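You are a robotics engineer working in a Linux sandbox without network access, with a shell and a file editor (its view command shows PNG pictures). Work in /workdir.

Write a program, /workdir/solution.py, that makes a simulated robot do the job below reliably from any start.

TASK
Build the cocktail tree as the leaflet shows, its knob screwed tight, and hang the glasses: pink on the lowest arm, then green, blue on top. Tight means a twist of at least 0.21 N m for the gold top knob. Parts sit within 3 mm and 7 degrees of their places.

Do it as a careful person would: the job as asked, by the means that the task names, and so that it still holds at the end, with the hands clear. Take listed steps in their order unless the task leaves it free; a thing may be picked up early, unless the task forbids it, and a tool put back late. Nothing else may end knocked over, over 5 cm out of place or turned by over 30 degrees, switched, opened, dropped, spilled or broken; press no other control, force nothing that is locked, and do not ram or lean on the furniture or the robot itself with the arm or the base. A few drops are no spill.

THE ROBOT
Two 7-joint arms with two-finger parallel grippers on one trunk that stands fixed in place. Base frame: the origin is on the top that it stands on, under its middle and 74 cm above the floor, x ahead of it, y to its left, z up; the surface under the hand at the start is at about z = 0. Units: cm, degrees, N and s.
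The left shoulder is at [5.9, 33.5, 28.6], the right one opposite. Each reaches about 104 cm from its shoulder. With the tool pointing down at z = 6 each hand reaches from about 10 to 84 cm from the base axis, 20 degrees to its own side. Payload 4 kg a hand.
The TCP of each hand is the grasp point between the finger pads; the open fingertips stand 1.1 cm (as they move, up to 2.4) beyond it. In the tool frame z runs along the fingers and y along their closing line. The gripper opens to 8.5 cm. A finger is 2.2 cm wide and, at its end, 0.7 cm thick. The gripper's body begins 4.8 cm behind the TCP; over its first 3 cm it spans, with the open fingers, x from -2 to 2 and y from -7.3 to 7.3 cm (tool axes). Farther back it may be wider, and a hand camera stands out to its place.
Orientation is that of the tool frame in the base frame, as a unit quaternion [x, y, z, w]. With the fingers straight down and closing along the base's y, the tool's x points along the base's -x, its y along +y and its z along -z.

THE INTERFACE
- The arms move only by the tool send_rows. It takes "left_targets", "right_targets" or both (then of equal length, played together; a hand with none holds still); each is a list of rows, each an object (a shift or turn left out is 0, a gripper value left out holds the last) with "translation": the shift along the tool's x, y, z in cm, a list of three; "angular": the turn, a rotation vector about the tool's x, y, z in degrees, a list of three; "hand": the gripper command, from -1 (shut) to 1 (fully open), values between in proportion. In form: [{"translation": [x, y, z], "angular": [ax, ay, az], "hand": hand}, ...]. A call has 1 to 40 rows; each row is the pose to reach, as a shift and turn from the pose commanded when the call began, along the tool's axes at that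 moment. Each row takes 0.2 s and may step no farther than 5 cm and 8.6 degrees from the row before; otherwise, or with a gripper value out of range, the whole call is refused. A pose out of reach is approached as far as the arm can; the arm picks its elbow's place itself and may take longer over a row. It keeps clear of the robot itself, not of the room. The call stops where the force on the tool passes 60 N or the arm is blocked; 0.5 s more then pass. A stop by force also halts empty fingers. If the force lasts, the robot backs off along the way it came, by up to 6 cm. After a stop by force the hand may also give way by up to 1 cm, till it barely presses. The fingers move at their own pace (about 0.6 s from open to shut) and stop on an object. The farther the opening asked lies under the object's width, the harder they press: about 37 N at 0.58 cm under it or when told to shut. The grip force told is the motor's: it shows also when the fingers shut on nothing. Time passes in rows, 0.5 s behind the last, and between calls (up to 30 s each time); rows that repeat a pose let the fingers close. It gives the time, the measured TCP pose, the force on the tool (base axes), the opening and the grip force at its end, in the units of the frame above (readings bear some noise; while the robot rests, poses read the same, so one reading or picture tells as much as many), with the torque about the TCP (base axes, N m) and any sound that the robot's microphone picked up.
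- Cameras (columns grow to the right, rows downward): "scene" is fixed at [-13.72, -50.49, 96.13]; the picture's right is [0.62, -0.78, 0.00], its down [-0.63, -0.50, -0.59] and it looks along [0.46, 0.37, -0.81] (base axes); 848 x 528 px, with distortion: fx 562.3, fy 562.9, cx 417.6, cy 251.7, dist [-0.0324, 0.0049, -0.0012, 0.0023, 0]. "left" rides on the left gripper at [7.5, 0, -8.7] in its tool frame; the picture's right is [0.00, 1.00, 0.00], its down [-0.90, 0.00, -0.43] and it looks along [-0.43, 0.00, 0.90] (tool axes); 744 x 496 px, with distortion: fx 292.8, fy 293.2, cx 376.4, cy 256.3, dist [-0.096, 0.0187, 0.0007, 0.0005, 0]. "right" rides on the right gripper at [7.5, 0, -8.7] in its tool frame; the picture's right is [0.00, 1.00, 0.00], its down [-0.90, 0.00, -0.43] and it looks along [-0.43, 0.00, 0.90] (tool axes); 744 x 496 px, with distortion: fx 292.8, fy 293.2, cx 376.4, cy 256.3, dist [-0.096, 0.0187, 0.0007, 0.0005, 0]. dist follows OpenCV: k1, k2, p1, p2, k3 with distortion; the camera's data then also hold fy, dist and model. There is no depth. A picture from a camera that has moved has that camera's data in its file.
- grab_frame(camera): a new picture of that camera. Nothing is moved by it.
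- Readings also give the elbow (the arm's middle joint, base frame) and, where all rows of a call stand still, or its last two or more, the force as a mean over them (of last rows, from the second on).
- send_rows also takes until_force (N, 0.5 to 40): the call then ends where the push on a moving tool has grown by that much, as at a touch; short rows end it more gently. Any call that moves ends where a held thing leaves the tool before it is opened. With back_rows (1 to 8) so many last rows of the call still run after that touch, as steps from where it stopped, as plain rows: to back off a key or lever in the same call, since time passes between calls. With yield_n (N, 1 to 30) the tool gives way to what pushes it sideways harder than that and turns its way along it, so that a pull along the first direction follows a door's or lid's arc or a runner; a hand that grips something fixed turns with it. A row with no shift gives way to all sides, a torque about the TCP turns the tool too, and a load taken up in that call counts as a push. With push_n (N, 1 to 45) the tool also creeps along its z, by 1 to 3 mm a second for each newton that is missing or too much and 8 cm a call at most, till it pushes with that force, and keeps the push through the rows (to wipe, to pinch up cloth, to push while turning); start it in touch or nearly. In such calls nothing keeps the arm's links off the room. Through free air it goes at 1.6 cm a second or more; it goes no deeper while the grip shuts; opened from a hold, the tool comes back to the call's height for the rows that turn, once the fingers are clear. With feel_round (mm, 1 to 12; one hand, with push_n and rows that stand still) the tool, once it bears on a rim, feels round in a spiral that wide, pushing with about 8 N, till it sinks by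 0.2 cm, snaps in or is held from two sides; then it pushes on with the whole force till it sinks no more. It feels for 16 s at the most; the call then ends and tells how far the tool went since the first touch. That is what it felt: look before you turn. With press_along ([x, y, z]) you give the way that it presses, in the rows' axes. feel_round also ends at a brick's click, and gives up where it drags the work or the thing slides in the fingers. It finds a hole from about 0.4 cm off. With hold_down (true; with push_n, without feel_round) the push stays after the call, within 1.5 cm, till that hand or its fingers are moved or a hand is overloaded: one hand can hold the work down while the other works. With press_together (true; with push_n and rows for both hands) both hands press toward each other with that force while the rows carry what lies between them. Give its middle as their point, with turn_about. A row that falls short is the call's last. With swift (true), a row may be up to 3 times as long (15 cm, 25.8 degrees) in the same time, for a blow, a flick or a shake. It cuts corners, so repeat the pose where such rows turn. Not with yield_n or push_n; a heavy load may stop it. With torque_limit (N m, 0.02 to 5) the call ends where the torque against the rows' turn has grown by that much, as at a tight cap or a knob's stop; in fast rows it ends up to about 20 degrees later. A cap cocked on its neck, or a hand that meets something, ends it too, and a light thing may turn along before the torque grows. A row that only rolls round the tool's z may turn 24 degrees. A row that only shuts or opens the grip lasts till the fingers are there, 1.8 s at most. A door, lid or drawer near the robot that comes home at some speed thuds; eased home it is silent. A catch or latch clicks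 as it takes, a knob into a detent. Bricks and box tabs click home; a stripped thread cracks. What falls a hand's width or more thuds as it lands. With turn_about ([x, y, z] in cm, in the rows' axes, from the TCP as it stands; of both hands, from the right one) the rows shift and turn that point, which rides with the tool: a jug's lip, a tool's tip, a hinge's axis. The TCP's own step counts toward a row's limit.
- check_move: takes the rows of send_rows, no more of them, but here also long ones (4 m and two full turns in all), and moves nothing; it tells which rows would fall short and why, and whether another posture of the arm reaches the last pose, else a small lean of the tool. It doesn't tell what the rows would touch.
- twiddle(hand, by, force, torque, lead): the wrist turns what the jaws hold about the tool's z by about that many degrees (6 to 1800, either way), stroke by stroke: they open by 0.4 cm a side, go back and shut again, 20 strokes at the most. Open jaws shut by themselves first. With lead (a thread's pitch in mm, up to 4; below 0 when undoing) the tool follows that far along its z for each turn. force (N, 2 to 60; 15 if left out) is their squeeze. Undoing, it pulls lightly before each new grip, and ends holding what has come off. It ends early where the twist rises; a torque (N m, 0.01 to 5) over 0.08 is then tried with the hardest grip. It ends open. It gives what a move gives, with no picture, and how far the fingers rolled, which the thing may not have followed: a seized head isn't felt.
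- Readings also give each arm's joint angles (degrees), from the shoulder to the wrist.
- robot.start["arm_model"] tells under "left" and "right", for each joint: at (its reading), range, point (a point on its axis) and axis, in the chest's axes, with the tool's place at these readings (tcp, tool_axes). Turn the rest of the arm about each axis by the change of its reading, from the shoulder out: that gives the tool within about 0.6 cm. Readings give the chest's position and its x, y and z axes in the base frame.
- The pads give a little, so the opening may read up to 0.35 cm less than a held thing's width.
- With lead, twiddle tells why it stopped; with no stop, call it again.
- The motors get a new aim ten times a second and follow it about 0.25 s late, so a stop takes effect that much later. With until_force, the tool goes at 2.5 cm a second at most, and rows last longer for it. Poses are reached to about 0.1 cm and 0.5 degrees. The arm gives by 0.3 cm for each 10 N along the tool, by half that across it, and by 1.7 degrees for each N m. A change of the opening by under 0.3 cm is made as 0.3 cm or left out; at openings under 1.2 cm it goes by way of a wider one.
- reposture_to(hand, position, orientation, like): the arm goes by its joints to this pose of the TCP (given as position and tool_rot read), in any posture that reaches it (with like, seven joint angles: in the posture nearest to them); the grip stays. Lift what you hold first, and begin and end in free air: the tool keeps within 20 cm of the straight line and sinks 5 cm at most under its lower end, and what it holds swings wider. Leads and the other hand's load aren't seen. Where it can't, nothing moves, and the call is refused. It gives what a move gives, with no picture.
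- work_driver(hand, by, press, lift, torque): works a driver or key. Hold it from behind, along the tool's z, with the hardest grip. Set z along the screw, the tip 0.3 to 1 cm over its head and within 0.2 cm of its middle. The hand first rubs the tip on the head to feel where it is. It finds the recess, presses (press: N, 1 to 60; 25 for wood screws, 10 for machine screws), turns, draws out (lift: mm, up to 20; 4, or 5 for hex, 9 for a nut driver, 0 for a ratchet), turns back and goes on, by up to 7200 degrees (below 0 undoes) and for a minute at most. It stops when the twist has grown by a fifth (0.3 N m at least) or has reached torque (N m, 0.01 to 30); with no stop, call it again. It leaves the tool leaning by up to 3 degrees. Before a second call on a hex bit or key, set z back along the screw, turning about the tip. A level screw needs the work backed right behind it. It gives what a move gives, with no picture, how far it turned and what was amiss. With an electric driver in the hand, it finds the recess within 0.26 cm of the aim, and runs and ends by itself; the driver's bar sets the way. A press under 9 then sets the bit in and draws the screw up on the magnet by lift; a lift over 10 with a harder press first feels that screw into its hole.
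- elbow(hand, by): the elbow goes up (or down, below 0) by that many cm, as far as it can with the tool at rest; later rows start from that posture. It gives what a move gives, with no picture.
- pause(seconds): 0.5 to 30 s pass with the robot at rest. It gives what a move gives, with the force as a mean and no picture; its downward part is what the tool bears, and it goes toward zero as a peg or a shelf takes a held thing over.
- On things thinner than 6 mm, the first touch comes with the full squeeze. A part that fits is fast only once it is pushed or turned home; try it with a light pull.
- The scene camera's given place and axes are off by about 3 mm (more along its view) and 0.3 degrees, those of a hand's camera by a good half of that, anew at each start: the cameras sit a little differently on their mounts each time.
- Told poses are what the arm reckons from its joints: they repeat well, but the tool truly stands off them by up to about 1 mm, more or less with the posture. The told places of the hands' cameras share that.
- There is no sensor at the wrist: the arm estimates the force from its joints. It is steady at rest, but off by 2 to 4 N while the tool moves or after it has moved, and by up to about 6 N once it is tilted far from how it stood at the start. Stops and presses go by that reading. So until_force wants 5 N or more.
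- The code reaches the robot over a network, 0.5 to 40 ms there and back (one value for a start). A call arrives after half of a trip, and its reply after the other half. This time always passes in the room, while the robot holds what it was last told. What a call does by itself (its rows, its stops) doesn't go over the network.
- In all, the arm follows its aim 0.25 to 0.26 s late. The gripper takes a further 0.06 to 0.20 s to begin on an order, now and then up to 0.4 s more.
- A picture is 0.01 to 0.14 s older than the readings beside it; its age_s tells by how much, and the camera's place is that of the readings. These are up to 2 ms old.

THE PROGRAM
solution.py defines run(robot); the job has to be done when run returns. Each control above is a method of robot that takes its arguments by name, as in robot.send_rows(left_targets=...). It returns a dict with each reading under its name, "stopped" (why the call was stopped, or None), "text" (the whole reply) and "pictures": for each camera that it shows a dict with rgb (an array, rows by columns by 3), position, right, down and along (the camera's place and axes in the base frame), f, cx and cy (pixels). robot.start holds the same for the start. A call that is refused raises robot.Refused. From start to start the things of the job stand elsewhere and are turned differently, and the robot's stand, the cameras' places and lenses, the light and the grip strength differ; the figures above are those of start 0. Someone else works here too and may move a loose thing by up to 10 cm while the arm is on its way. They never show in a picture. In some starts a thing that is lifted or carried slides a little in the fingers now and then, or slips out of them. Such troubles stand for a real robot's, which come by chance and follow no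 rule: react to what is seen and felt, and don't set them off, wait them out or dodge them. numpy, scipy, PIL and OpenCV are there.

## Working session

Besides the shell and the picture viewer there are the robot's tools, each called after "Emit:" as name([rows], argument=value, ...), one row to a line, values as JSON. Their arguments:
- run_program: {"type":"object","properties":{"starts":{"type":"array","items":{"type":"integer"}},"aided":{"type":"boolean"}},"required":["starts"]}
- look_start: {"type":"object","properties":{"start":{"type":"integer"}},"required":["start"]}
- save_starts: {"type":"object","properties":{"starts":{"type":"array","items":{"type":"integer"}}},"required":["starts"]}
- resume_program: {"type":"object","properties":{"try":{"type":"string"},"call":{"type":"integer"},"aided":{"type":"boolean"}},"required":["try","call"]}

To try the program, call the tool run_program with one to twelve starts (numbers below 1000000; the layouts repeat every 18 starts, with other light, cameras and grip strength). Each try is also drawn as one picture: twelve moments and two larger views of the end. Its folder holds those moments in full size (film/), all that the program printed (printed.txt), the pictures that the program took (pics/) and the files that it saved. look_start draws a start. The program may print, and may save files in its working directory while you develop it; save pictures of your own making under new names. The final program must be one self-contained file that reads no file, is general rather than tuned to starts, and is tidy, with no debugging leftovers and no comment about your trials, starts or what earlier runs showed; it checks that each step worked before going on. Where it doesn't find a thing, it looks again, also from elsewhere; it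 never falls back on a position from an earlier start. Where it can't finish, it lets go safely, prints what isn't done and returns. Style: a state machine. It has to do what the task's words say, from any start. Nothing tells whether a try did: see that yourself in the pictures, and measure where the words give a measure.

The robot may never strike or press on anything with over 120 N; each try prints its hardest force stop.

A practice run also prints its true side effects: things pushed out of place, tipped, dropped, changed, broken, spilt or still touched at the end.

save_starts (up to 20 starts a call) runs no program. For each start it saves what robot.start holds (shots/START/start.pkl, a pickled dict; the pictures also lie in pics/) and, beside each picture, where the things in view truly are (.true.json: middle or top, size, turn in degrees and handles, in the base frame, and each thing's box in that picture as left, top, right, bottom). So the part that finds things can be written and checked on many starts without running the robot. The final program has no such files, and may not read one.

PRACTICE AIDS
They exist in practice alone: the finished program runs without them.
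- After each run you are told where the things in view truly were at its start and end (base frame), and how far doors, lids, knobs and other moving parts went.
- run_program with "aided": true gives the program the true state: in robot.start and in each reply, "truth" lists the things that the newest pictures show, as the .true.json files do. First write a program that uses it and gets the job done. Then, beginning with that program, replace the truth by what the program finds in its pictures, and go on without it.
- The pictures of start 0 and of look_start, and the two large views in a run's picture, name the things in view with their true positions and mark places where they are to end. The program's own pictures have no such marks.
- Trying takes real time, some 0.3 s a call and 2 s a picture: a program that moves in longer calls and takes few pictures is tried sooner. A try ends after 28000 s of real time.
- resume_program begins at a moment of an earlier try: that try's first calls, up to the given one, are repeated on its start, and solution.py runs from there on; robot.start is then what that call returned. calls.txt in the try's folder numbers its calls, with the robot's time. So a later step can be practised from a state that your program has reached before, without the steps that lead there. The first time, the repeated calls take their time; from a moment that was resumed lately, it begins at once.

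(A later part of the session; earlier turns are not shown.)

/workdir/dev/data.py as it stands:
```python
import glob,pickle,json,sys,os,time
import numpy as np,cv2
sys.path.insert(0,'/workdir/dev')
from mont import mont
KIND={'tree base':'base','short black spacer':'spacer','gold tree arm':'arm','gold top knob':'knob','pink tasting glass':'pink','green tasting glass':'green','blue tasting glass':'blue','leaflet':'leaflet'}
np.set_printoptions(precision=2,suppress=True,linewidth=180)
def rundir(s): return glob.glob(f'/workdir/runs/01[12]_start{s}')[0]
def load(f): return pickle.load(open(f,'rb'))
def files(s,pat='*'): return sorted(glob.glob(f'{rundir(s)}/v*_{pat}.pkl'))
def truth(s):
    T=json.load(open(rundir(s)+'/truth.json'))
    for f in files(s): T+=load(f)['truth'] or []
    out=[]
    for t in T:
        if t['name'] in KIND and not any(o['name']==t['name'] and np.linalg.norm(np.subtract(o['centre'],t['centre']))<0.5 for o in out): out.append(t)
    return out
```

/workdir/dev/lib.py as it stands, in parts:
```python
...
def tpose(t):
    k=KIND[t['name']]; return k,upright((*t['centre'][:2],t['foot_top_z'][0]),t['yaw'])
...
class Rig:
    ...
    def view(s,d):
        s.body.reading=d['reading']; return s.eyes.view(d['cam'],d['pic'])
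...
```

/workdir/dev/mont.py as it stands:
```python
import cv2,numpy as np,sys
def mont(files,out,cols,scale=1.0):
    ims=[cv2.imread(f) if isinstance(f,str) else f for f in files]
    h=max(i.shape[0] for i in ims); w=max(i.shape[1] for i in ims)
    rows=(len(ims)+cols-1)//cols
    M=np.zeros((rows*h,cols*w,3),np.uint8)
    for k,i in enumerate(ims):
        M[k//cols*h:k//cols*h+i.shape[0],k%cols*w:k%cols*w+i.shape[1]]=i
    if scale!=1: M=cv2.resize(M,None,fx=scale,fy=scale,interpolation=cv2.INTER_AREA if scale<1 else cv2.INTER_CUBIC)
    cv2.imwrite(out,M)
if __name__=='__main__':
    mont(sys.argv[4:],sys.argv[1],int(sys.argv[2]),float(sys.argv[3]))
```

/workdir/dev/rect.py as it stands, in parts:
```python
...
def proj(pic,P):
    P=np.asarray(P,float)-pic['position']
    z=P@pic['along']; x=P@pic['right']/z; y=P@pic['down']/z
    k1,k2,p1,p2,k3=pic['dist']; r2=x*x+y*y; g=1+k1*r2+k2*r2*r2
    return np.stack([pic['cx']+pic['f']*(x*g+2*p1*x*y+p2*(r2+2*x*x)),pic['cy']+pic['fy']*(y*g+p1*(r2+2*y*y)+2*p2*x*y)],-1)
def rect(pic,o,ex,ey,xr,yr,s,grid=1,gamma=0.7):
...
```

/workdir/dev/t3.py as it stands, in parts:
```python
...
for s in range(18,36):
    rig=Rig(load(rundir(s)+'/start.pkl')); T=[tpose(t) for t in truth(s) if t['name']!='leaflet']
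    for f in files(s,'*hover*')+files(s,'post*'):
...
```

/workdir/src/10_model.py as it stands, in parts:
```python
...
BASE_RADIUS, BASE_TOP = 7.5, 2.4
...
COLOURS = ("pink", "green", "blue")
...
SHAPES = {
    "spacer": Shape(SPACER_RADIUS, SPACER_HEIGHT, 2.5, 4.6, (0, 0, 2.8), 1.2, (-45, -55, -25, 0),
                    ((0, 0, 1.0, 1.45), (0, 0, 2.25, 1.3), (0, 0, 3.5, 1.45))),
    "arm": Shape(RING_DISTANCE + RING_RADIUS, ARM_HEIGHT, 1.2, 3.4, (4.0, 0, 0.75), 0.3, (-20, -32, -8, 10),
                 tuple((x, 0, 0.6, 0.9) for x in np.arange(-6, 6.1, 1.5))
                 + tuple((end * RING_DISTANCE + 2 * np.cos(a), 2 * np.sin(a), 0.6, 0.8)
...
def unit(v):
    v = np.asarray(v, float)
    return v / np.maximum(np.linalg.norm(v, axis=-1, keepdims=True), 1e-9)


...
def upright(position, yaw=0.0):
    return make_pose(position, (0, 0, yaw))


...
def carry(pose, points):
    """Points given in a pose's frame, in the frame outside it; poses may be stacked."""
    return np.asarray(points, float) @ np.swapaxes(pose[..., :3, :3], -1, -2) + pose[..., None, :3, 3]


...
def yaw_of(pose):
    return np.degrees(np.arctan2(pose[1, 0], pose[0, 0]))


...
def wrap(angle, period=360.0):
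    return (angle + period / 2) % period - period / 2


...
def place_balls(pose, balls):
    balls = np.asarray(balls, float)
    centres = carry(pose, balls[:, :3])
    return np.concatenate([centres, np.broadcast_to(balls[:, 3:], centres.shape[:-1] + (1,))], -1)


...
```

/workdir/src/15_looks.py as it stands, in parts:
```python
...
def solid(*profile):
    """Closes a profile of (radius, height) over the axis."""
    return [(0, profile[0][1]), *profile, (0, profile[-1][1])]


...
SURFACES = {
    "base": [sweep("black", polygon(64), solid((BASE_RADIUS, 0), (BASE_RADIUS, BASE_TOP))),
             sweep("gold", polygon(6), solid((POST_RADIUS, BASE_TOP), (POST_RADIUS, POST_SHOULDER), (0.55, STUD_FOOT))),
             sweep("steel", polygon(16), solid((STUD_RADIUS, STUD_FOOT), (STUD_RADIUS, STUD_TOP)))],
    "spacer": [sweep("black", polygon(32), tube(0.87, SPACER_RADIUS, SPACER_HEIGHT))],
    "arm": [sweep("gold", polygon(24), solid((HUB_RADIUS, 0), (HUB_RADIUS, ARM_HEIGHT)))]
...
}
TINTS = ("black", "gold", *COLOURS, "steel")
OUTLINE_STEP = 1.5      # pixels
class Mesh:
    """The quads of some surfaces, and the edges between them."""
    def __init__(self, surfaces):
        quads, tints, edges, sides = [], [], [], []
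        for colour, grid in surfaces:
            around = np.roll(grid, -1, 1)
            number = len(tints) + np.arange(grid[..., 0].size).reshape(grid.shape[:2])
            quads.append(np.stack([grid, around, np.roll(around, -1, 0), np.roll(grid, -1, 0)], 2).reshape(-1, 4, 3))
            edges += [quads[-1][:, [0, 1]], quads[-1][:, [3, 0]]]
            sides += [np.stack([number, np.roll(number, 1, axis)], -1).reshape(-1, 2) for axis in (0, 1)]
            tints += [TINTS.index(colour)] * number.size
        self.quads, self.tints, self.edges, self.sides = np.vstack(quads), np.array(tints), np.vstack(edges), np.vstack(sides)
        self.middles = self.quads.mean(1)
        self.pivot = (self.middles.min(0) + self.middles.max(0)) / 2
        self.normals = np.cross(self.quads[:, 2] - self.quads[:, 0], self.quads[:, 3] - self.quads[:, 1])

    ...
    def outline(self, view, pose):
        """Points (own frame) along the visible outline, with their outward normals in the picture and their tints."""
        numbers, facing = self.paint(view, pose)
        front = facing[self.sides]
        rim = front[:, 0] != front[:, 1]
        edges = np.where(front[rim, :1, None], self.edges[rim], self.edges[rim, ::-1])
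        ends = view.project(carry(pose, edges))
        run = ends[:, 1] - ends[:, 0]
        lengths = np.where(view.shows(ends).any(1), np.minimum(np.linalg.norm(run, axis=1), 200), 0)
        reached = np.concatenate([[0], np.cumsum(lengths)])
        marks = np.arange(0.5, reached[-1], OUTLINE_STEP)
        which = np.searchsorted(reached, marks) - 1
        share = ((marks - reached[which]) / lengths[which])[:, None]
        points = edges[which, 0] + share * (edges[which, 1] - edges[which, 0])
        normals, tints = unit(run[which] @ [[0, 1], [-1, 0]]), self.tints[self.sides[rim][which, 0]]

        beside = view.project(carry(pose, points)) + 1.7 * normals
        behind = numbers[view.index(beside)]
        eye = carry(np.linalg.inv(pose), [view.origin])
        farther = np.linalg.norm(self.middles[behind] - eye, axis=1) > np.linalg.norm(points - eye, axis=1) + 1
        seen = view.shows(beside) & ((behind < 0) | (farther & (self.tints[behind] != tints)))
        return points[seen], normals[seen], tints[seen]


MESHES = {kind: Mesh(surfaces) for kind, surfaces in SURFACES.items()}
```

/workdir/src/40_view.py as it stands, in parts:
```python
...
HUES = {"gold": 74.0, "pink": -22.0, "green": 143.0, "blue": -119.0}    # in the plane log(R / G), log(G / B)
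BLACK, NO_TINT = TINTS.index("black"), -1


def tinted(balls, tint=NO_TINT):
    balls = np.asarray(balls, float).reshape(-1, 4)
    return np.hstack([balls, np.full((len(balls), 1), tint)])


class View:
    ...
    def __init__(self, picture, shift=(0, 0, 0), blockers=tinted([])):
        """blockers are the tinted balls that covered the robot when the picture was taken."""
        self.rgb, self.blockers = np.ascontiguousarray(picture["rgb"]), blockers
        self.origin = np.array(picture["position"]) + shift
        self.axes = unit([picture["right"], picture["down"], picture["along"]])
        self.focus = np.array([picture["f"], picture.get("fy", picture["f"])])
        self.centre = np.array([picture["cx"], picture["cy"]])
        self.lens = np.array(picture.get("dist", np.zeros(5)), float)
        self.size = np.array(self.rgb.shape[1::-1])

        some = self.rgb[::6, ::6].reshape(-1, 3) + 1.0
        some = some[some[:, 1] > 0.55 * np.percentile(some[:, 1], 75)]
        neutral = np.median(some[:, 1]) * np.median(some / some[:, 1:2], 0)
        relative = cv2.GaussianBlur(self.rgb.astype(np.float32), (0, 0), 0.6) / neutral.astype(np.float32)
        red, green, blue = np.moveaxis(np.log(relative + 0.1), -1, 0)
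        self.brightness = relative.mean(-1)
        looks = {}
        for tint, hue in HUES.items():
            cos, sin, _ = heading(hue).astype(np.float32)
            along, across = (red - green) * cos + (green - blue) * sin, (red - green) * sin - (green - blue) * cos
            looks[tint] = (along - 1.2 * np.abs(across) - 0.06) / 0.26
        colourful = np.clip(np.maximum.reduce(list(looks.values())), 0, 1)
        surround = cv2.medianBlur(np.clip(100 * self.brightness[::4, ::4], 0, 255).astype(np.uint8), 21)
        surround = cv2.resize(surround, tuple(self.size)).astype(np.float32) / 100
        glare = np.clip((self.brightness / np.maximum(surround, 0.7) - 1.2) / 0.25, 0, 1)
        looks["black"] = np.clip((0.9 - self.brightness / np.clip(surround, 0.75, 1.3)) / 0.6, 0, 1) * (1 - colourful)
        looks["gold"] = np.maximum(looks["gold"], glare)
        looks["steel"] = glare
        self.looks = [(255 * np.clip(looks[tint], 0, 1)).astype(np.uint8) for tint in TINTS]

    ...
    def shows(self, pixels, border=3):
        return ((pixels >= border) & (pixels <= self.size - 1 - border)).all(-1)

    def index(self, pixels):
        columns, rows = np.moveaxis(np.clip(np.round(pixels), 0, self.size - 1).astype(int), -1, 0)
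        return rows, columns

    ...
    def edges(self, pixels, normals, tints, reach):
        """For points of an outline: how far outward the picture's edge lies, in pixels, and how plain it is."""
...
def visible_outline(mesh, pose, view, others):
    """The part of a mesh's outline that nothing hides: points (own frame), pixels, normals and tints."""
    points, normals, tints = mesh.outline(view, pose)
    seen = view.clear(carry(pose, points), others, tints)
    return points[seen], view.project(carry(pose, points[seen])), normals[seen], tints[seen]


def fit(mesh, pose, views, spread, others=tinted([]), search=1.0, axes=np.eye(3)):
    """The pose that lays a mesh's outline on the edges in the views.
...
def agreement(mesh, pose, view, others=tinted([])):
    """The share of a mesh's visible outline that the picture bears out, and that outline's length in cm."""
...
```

View /workdir/pics/m1.png

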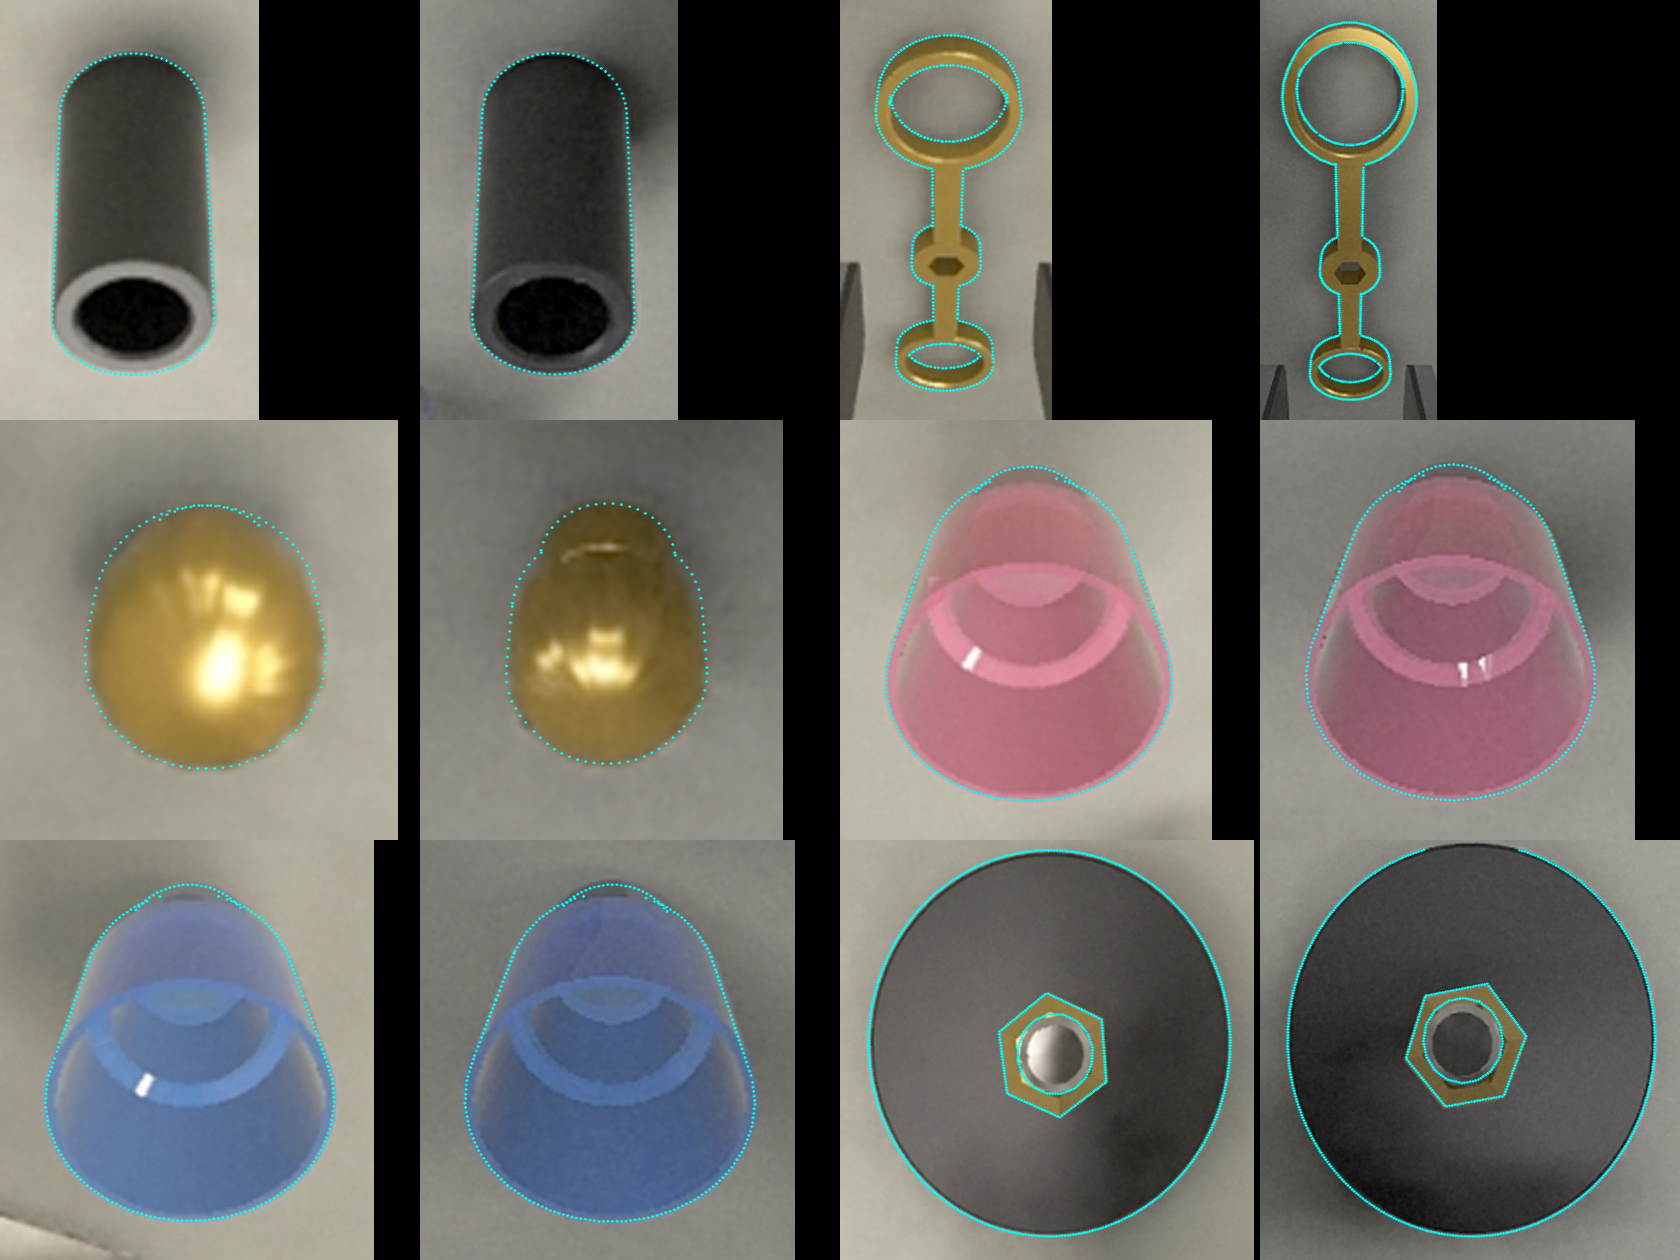

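```bash
cd /workdir && python3 - <<'EOF'
s=open('/workdir/src/15_looks.py').read()
s=s.replace("""        seen = view.shows(beside) & ((behind < 0) | (farther & (self.tints[behind] != tints)))
""","""        seen = view.shows(beside) & (tints != NO_TINT) & ((behind < 0) | (farther & (self.tints[behind] != tints)))
""")
s=s.replace('TINTS = ("black", "gold", *COLOURS, "steel")','TINTS = ("black", "gold", *COLOURS)\nBLACK, NO_TINT = 0, -1')
s=s.replace("tints += [TINTS.index(colour)] * number.size","tints += [TINTS.index(colour) if colour in TINTS else NO_TINT] * number.size")
s=s.replace("solid((BASE_RADIUS, 0), (BASE_RADIUS, BASE_TOP))","solid((BASE_RADIUS, 0), (BASE_RADIUS, BASE_TOP - 0.08), (BASE_RADIUS - 0.08, BASE_TOP))")
open('/workdir/src/15_looks.py','w').write(s)
s=open('/workdir/src/40_view.py').read()
s=s.replace('BLACK, NO_TINT = TINTS.index("black"), -1\n','').replace('        looks["steel"] = glare\n','')
open('/workdir/src/40_view.py','w').write(s)
EOF
cat > dev/t4.py <<'EOF'
from lib import *
R={}; Y=[]
post=Mesh(SURFACES['base'][1:])
def acc(k,A,v,others=tinted([])):
    p,px,n,t=visible_outline(MESHES[k],A,v,others)
    if len(p)<20: return
    o,pl=v.edges(px,n,t,3.0); o2,_=v.edges(px+o[:,None]*n,n,t,3.0); o=o+o2
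    dist=np.linalg.norm(carry(A,p)-v.origin,axis=1); q=p.copy()
    if k=='arm':
        ring=(np.abs(np.hypot(np.abs(q[:,0])-8.5,q[:,1]))<2.7); q[ring,0]=np.abs(q[ring,0])-8.5
        bar=~ring&(np.hypot(q[:,0],q[:,1])>1.6); q[bar,0]=0
    r=np.hypot(q[:,0],q[:,1])
    for a,b,c,e,g in zip(r,q[:,2],o*dist/v.focus[0],pl,o):
        if e>0.25: R.setdefault(('glass' if k in COLOURS else k,round(a*5)/5,round(b*2)/2 if k!='base' else round(b/3)*3),[]).append((c,g))
for s in range(18,36):
    rig=Rig(load(rundir(s)+'/start.pkl')); T=[tpose(t) for t in truth(s) if t['name']!='leaflet']
    for f in files(s,'*hover*')+files(s,'post*'):
        d=load(f); v=rig.view(d); name=os.path.basename(f).split('_')[1]
        for k,P in T:
            if np.linalg.norm(P[:3,3]-v.origin)>(42 if k=='base' else 33): continue
            others=np.vstack([tinted(place_balls(p,SHAPES[j].balls if j!='base' else [(0,0,0,8)]+[(0,0,z,1) for z in range(8,21)]),0 if j in('base','spacer') else 1) for j,p in T if p is not P])
            A=fit(MESHES[k],P,[v],(0.3,0.3,0,0,0,1),others,search=0.4); acc(k,A,v,others)
            if name=='post' and k=='base':
                B=fit(post,A@upright((0,0,0),4),[v],(0.3,0.3,0.3,0,0,20),search=0.2); Y.append((wrap(yaw_of(B)-yaw_of(P)),*(B-A)[:3,3],*agreement(post,B,v)))
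print(np.mean(Y,0),np.std(Y,0))
for k in sorted(R):
    if len(R[k])>120: print(k[0],float(k[1]),float(k[2]),len(R[k]),np.median(R[k],0).round(3).tolist(),end=' | ')
EOF
cd dev && time python3 t4.py
```

```text
[-0.14 -0.01  0.    0.14  1.    5.46] [0.27 0.01 0.02 0.05 0.   0.04]
arm 0.6 0.0 1197 [-0.046, -0.513] | arm 0.6 1.0 2482 [-0.033, -0.401] | arm 1.6 0.0 856 [-0.027, -0.306] | arm 1.6 0.5 154 [-0.082, -0.943] | arm 1.6 1.0 1056 [-0.011, -0.116] | arm 2.2 0.0 3491 [0.0, 0.001] | arm 2.2 1.0 3025 [-0.004, -0.048] | arm 2.6 0.0 3556 [0.011, 0.115] | arm 2.6 0.5 301 [0.002, 0.018] | arm 2.6 1.0 4629 [0.028, 0.345] | base 0.6 18.0 217 [0.001, 0.031] | base 0.8 3.0 358 [-0.003, -0.025] | base 0.8 6.0 731 [-0.007, -0.076] | base 0.8 9.0 734 [-0.008, -0.079] | base 0.8 12.0 724 [-0.007, -0.078] | base 0.8 15.0 573 [0.0, 0.004] | base 0.8 18.0 3588 [0.008, 0.21] | base 7.4 0.0 3061 [-0.003, -0.029] | base 7.4 3.0 16659 [-0.036, -0.343] | base 7.6 0.0 428 [-0.054, -0.494] | base 7.6 3.0 235 [0.005, 0.048] | glass 1.6 0.0 4051 [-0.026, -0.28] | glass 1.6 0.5 143 [-0.064, -0.586] | glass 1.8 0.5 197 [-0.031, -0.327] | glass 1.8 1.0 160 [0.024, 0.247] | glass 2.4 2.0 4347 [-0.101, -1.281] | glass 2.4 2.5 687 [-0.035, -0.425] | glass 2.6 3.0 762 [-0.021, -0.243] | glass 2.6 3.5 769 [-0.033, -0.391] | glass 2.6 4.0 809 [-0.059, -0.717] | glass 2.6 4.5 715 [-0.072, -0.898] | glass 2.8 4.5 196 [-0.084, -1.1] | glass 2.8 5.0 959 [-0.079, -0.999] | glass 2.8 5.5 947 [-0.056, -0.707] | glass 2.8 6.0 949 [-0.009, -0.128] | glass 2.8 6.5 14894 [-0.003, -0.048] | knob 1.2 0.0 618 [0.017, 0.182] | knob 1.2 4.0 371 [0.008, 0.093] | knob 1.6 1.5 653 [-0.128, -1.576] | knob 1.6 2.0 128 [-0.047, -0.546] | knob 1.6 2.5 134 [-0.028, -0.321] | knob 1.6 3.0 131 [-0.018, -0.206] | knob 1.6 3.5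 714 [-0.014, -0.175] | spacer 1.2 0.0 2111 [-0.015, -0.183] | spacer 1.2 0.5 390 [-0.033, -0.379] | spacer 1.2 1.0 408 [-0.035, -0.409] | spacer 1.2 1.5 423 [-0.031, -0.358] | spacer 1.2 2.0 430 [-0.027, -0.326] | spacer 1.2 2.5 492 [-0.025, -0.322] | spacer 1.2 3.0 507 [-0.025, -0.3] | spacer 1.2 3.5 506 [-0.023, -0.284] | spacer 1.2 4.0 491 [-0.016, -0.213] | spacer 1.2 4.5 2992 [-0.02, -0.267] | 
real	0m12.631s
user	0m11.817s
sys	0m0.835s
```

```bash
cd /workdir && cat > dev/t5.py <<'EOF'
from lib import *
from rect import side
st=load('/workdir/shots/0/start.pkl'); rig=Rig(st); print(rig.eyes.mount)
ims=[]
def sideview(v,xy,z0,xr,zr):
    pic=dict(rgb=v.rgb,position=v.origin,right=v.axes[0],down=v.axes[1],along=v.axes[2],f=v.focus[0],fy=v.focus[1],cx=v.centre[0],cy=v.centre[1],dist=v.lens)
    from rect import rect
    d=unit(np.array([*xy,0])-v.origin*(1,1,0))
    return rect(pic,[*xy,z0],[d[1],-d[0],0],[0,0,1],xr,zr,70,1)
# things seen nearly level: choose views with the lowest elevation
C=[]
for f in sorted(glob.glob('/workdir/runs/0[01][056]_start0/v*.pkl')):
    d=load(f)
    if d['cam']=='scene': continue
    o=np.array(d['pic']['position'])
    for t in d['truth']:
        if 'box' in t and (KIND.get(t['name']) in COLOURS or 'knob' in t['name']):
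            r=np.array(t['centre'])-o; el=np.degrees(np.arctan2(-r[2],np.hypot(*r[:2])))
            if np.linalg.norm(r)<30 and t['box'][1]>0 and t['box'][0]>0 and t['box'][2]<740: C.append(('knob' in t['name'],abs(el),np.linalg.norm(r),f,t))
for kn in (False,True):
    for c in sorted([c for c in C if c[0]==kn],key=lambda c:c[1]+c[2])[:3]:
        v=rig.view(load(c[3])); t=c[4]; print(c[1:4])
        ims.append(sideview(v,t['centre'][:2],t['foot_top_z'][0],(-3.5,3.5),(-0.7,7.3)))
mont(ims,'/workdir/pics/m1.png',3)
EOF
cd dev && python3 t5.py
```

```text
{'left': array([ 0.31,  0.04, -0.35]), 'right': array([ 0.  ,  0.07, -0.29])}Traceback (most recent call last):
  File "/workdir/dev/t5.py", line 24, in <module>
    mont(ims,'/workdir/pics/m1.png',3)
    ~~~~^^^^^^^^^^^^^^^^^^^^^^^^^^^^^^
  File "/workdir/dev/mont.py", line 4, in mont
    h=max(i.shape[0] for i in ims); w=max(i.shape[1] for i in ims)
ValueError: max() iterable argument is empty
```

View /workdir/pics/m1.png

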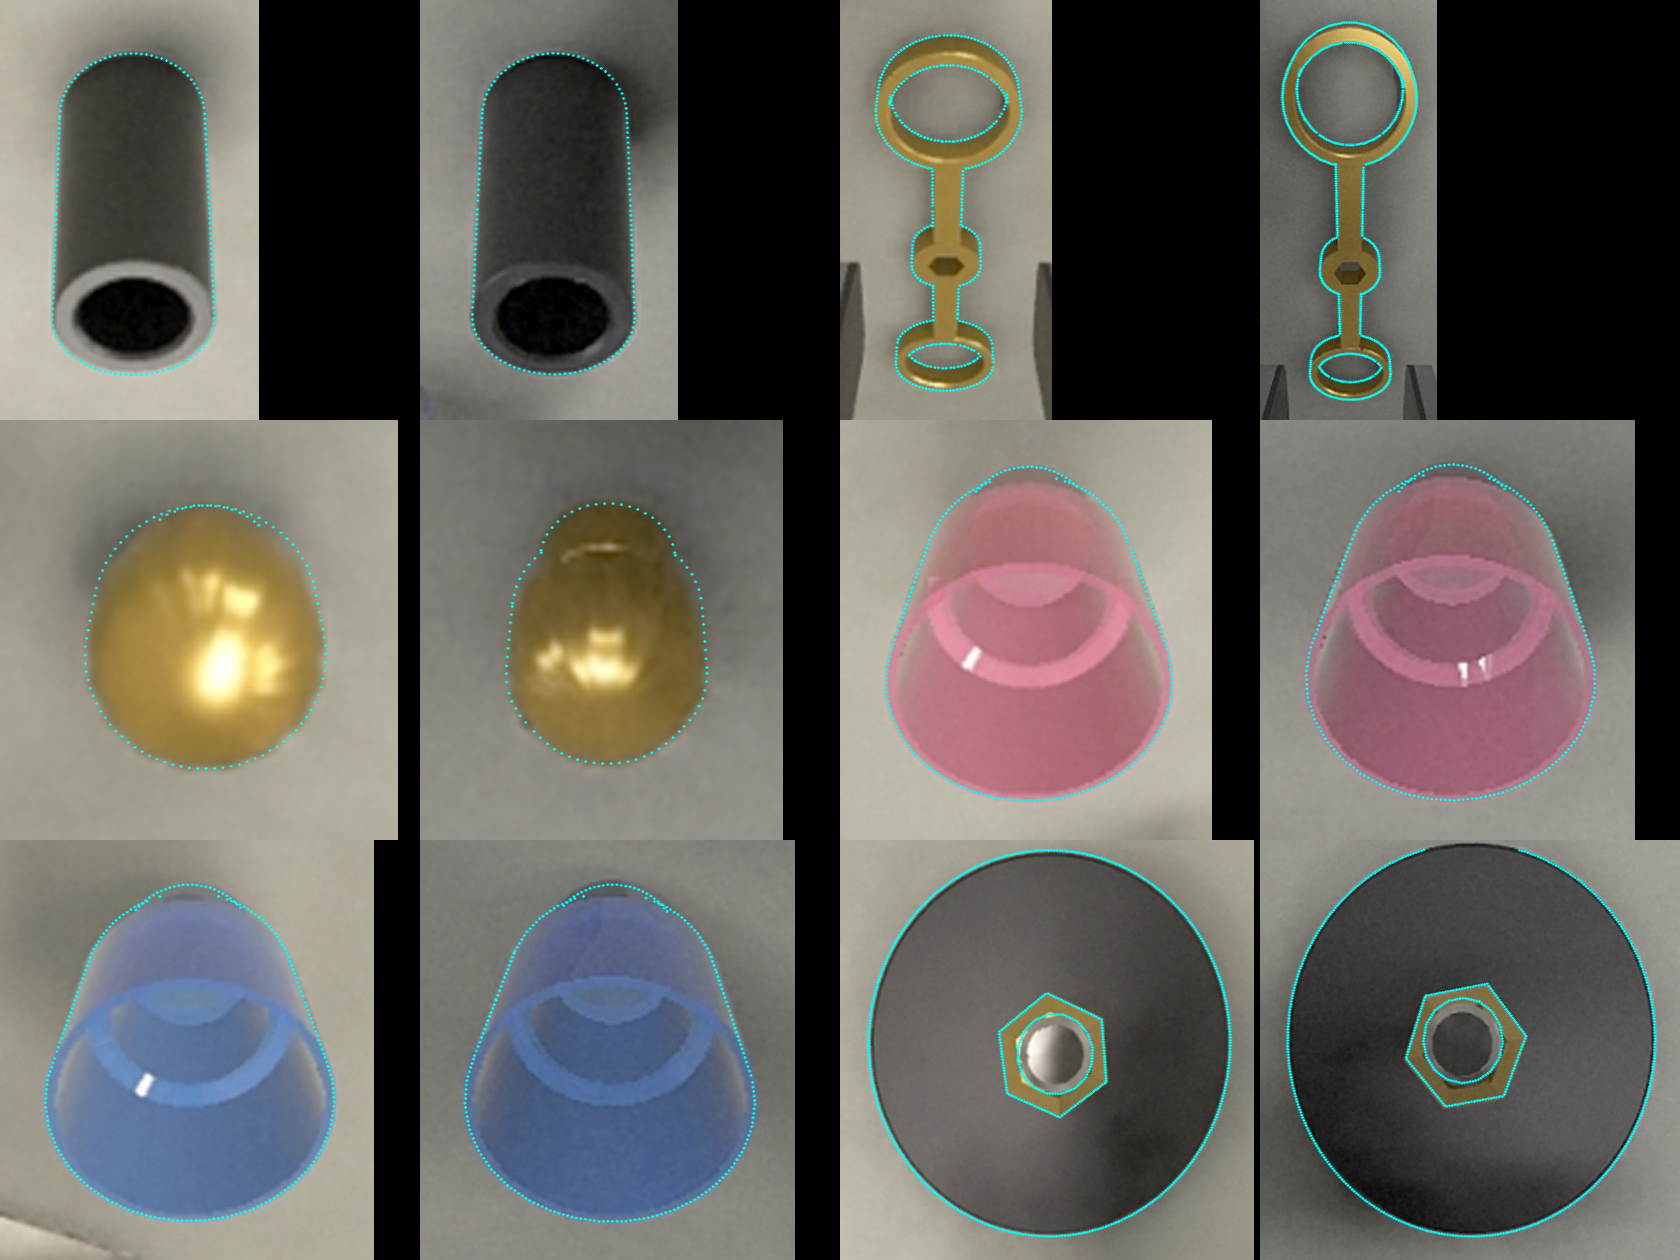

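```bash
cd /workdir/dev && python3 - <<'EOF'
s=open('t5.py').read()
s=s.replace("if 'box' in t and (","if (").replace("and t['box'][1]>0 and t['box'][0]>0 and t['box'][2]<740","and (np.abs(proj(d['pic'],t['centre'])-(372,200))<(300,140)).all() and r@d['pic']['along']>0").replace("from rect import side","from rect import proj")
open('t5.py','w').write(s)
EOF
python3 t5.py && python3 mont.py ../pics/m1.png 1 0.8 ../pics/m1.png
```

```text
{'left': array([ 0.31,  0.04, -0.35]), 'right': array([ 0.  ,  0.07, -0.29])}
(np.float64(16.094072989589712), np.float64(17.062552564021598), '/workdir/runs/005_start0/v012_2_spacer_low.pkl')
(np.float64(12.659376683708397), np.float64(21.537318774629306), '/workdir/runs/005_start0/v002_0_spacer_low.pkl')
(np.float64(12.393762419337047), np.float64(22.038028496215354), '/workdir/runs/005_start0/v012_2_spacer_low.pkl')
(np.float64(23.460379646824254), np.float64(21.451097874001693), '/workdir/runs/010_start0/v030_12_blue_entry.pkl')
(np.float64(26.758443406993564), np.float64(21.81107287594996), '/workdir/runs/010_start0/v006_7_pink_done.pkl')
(np.float64(26.5667452127263), np.float64(22.068685959975053), '/workdir/runs/010_start0/v011_8_pink_done.pkl')
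```

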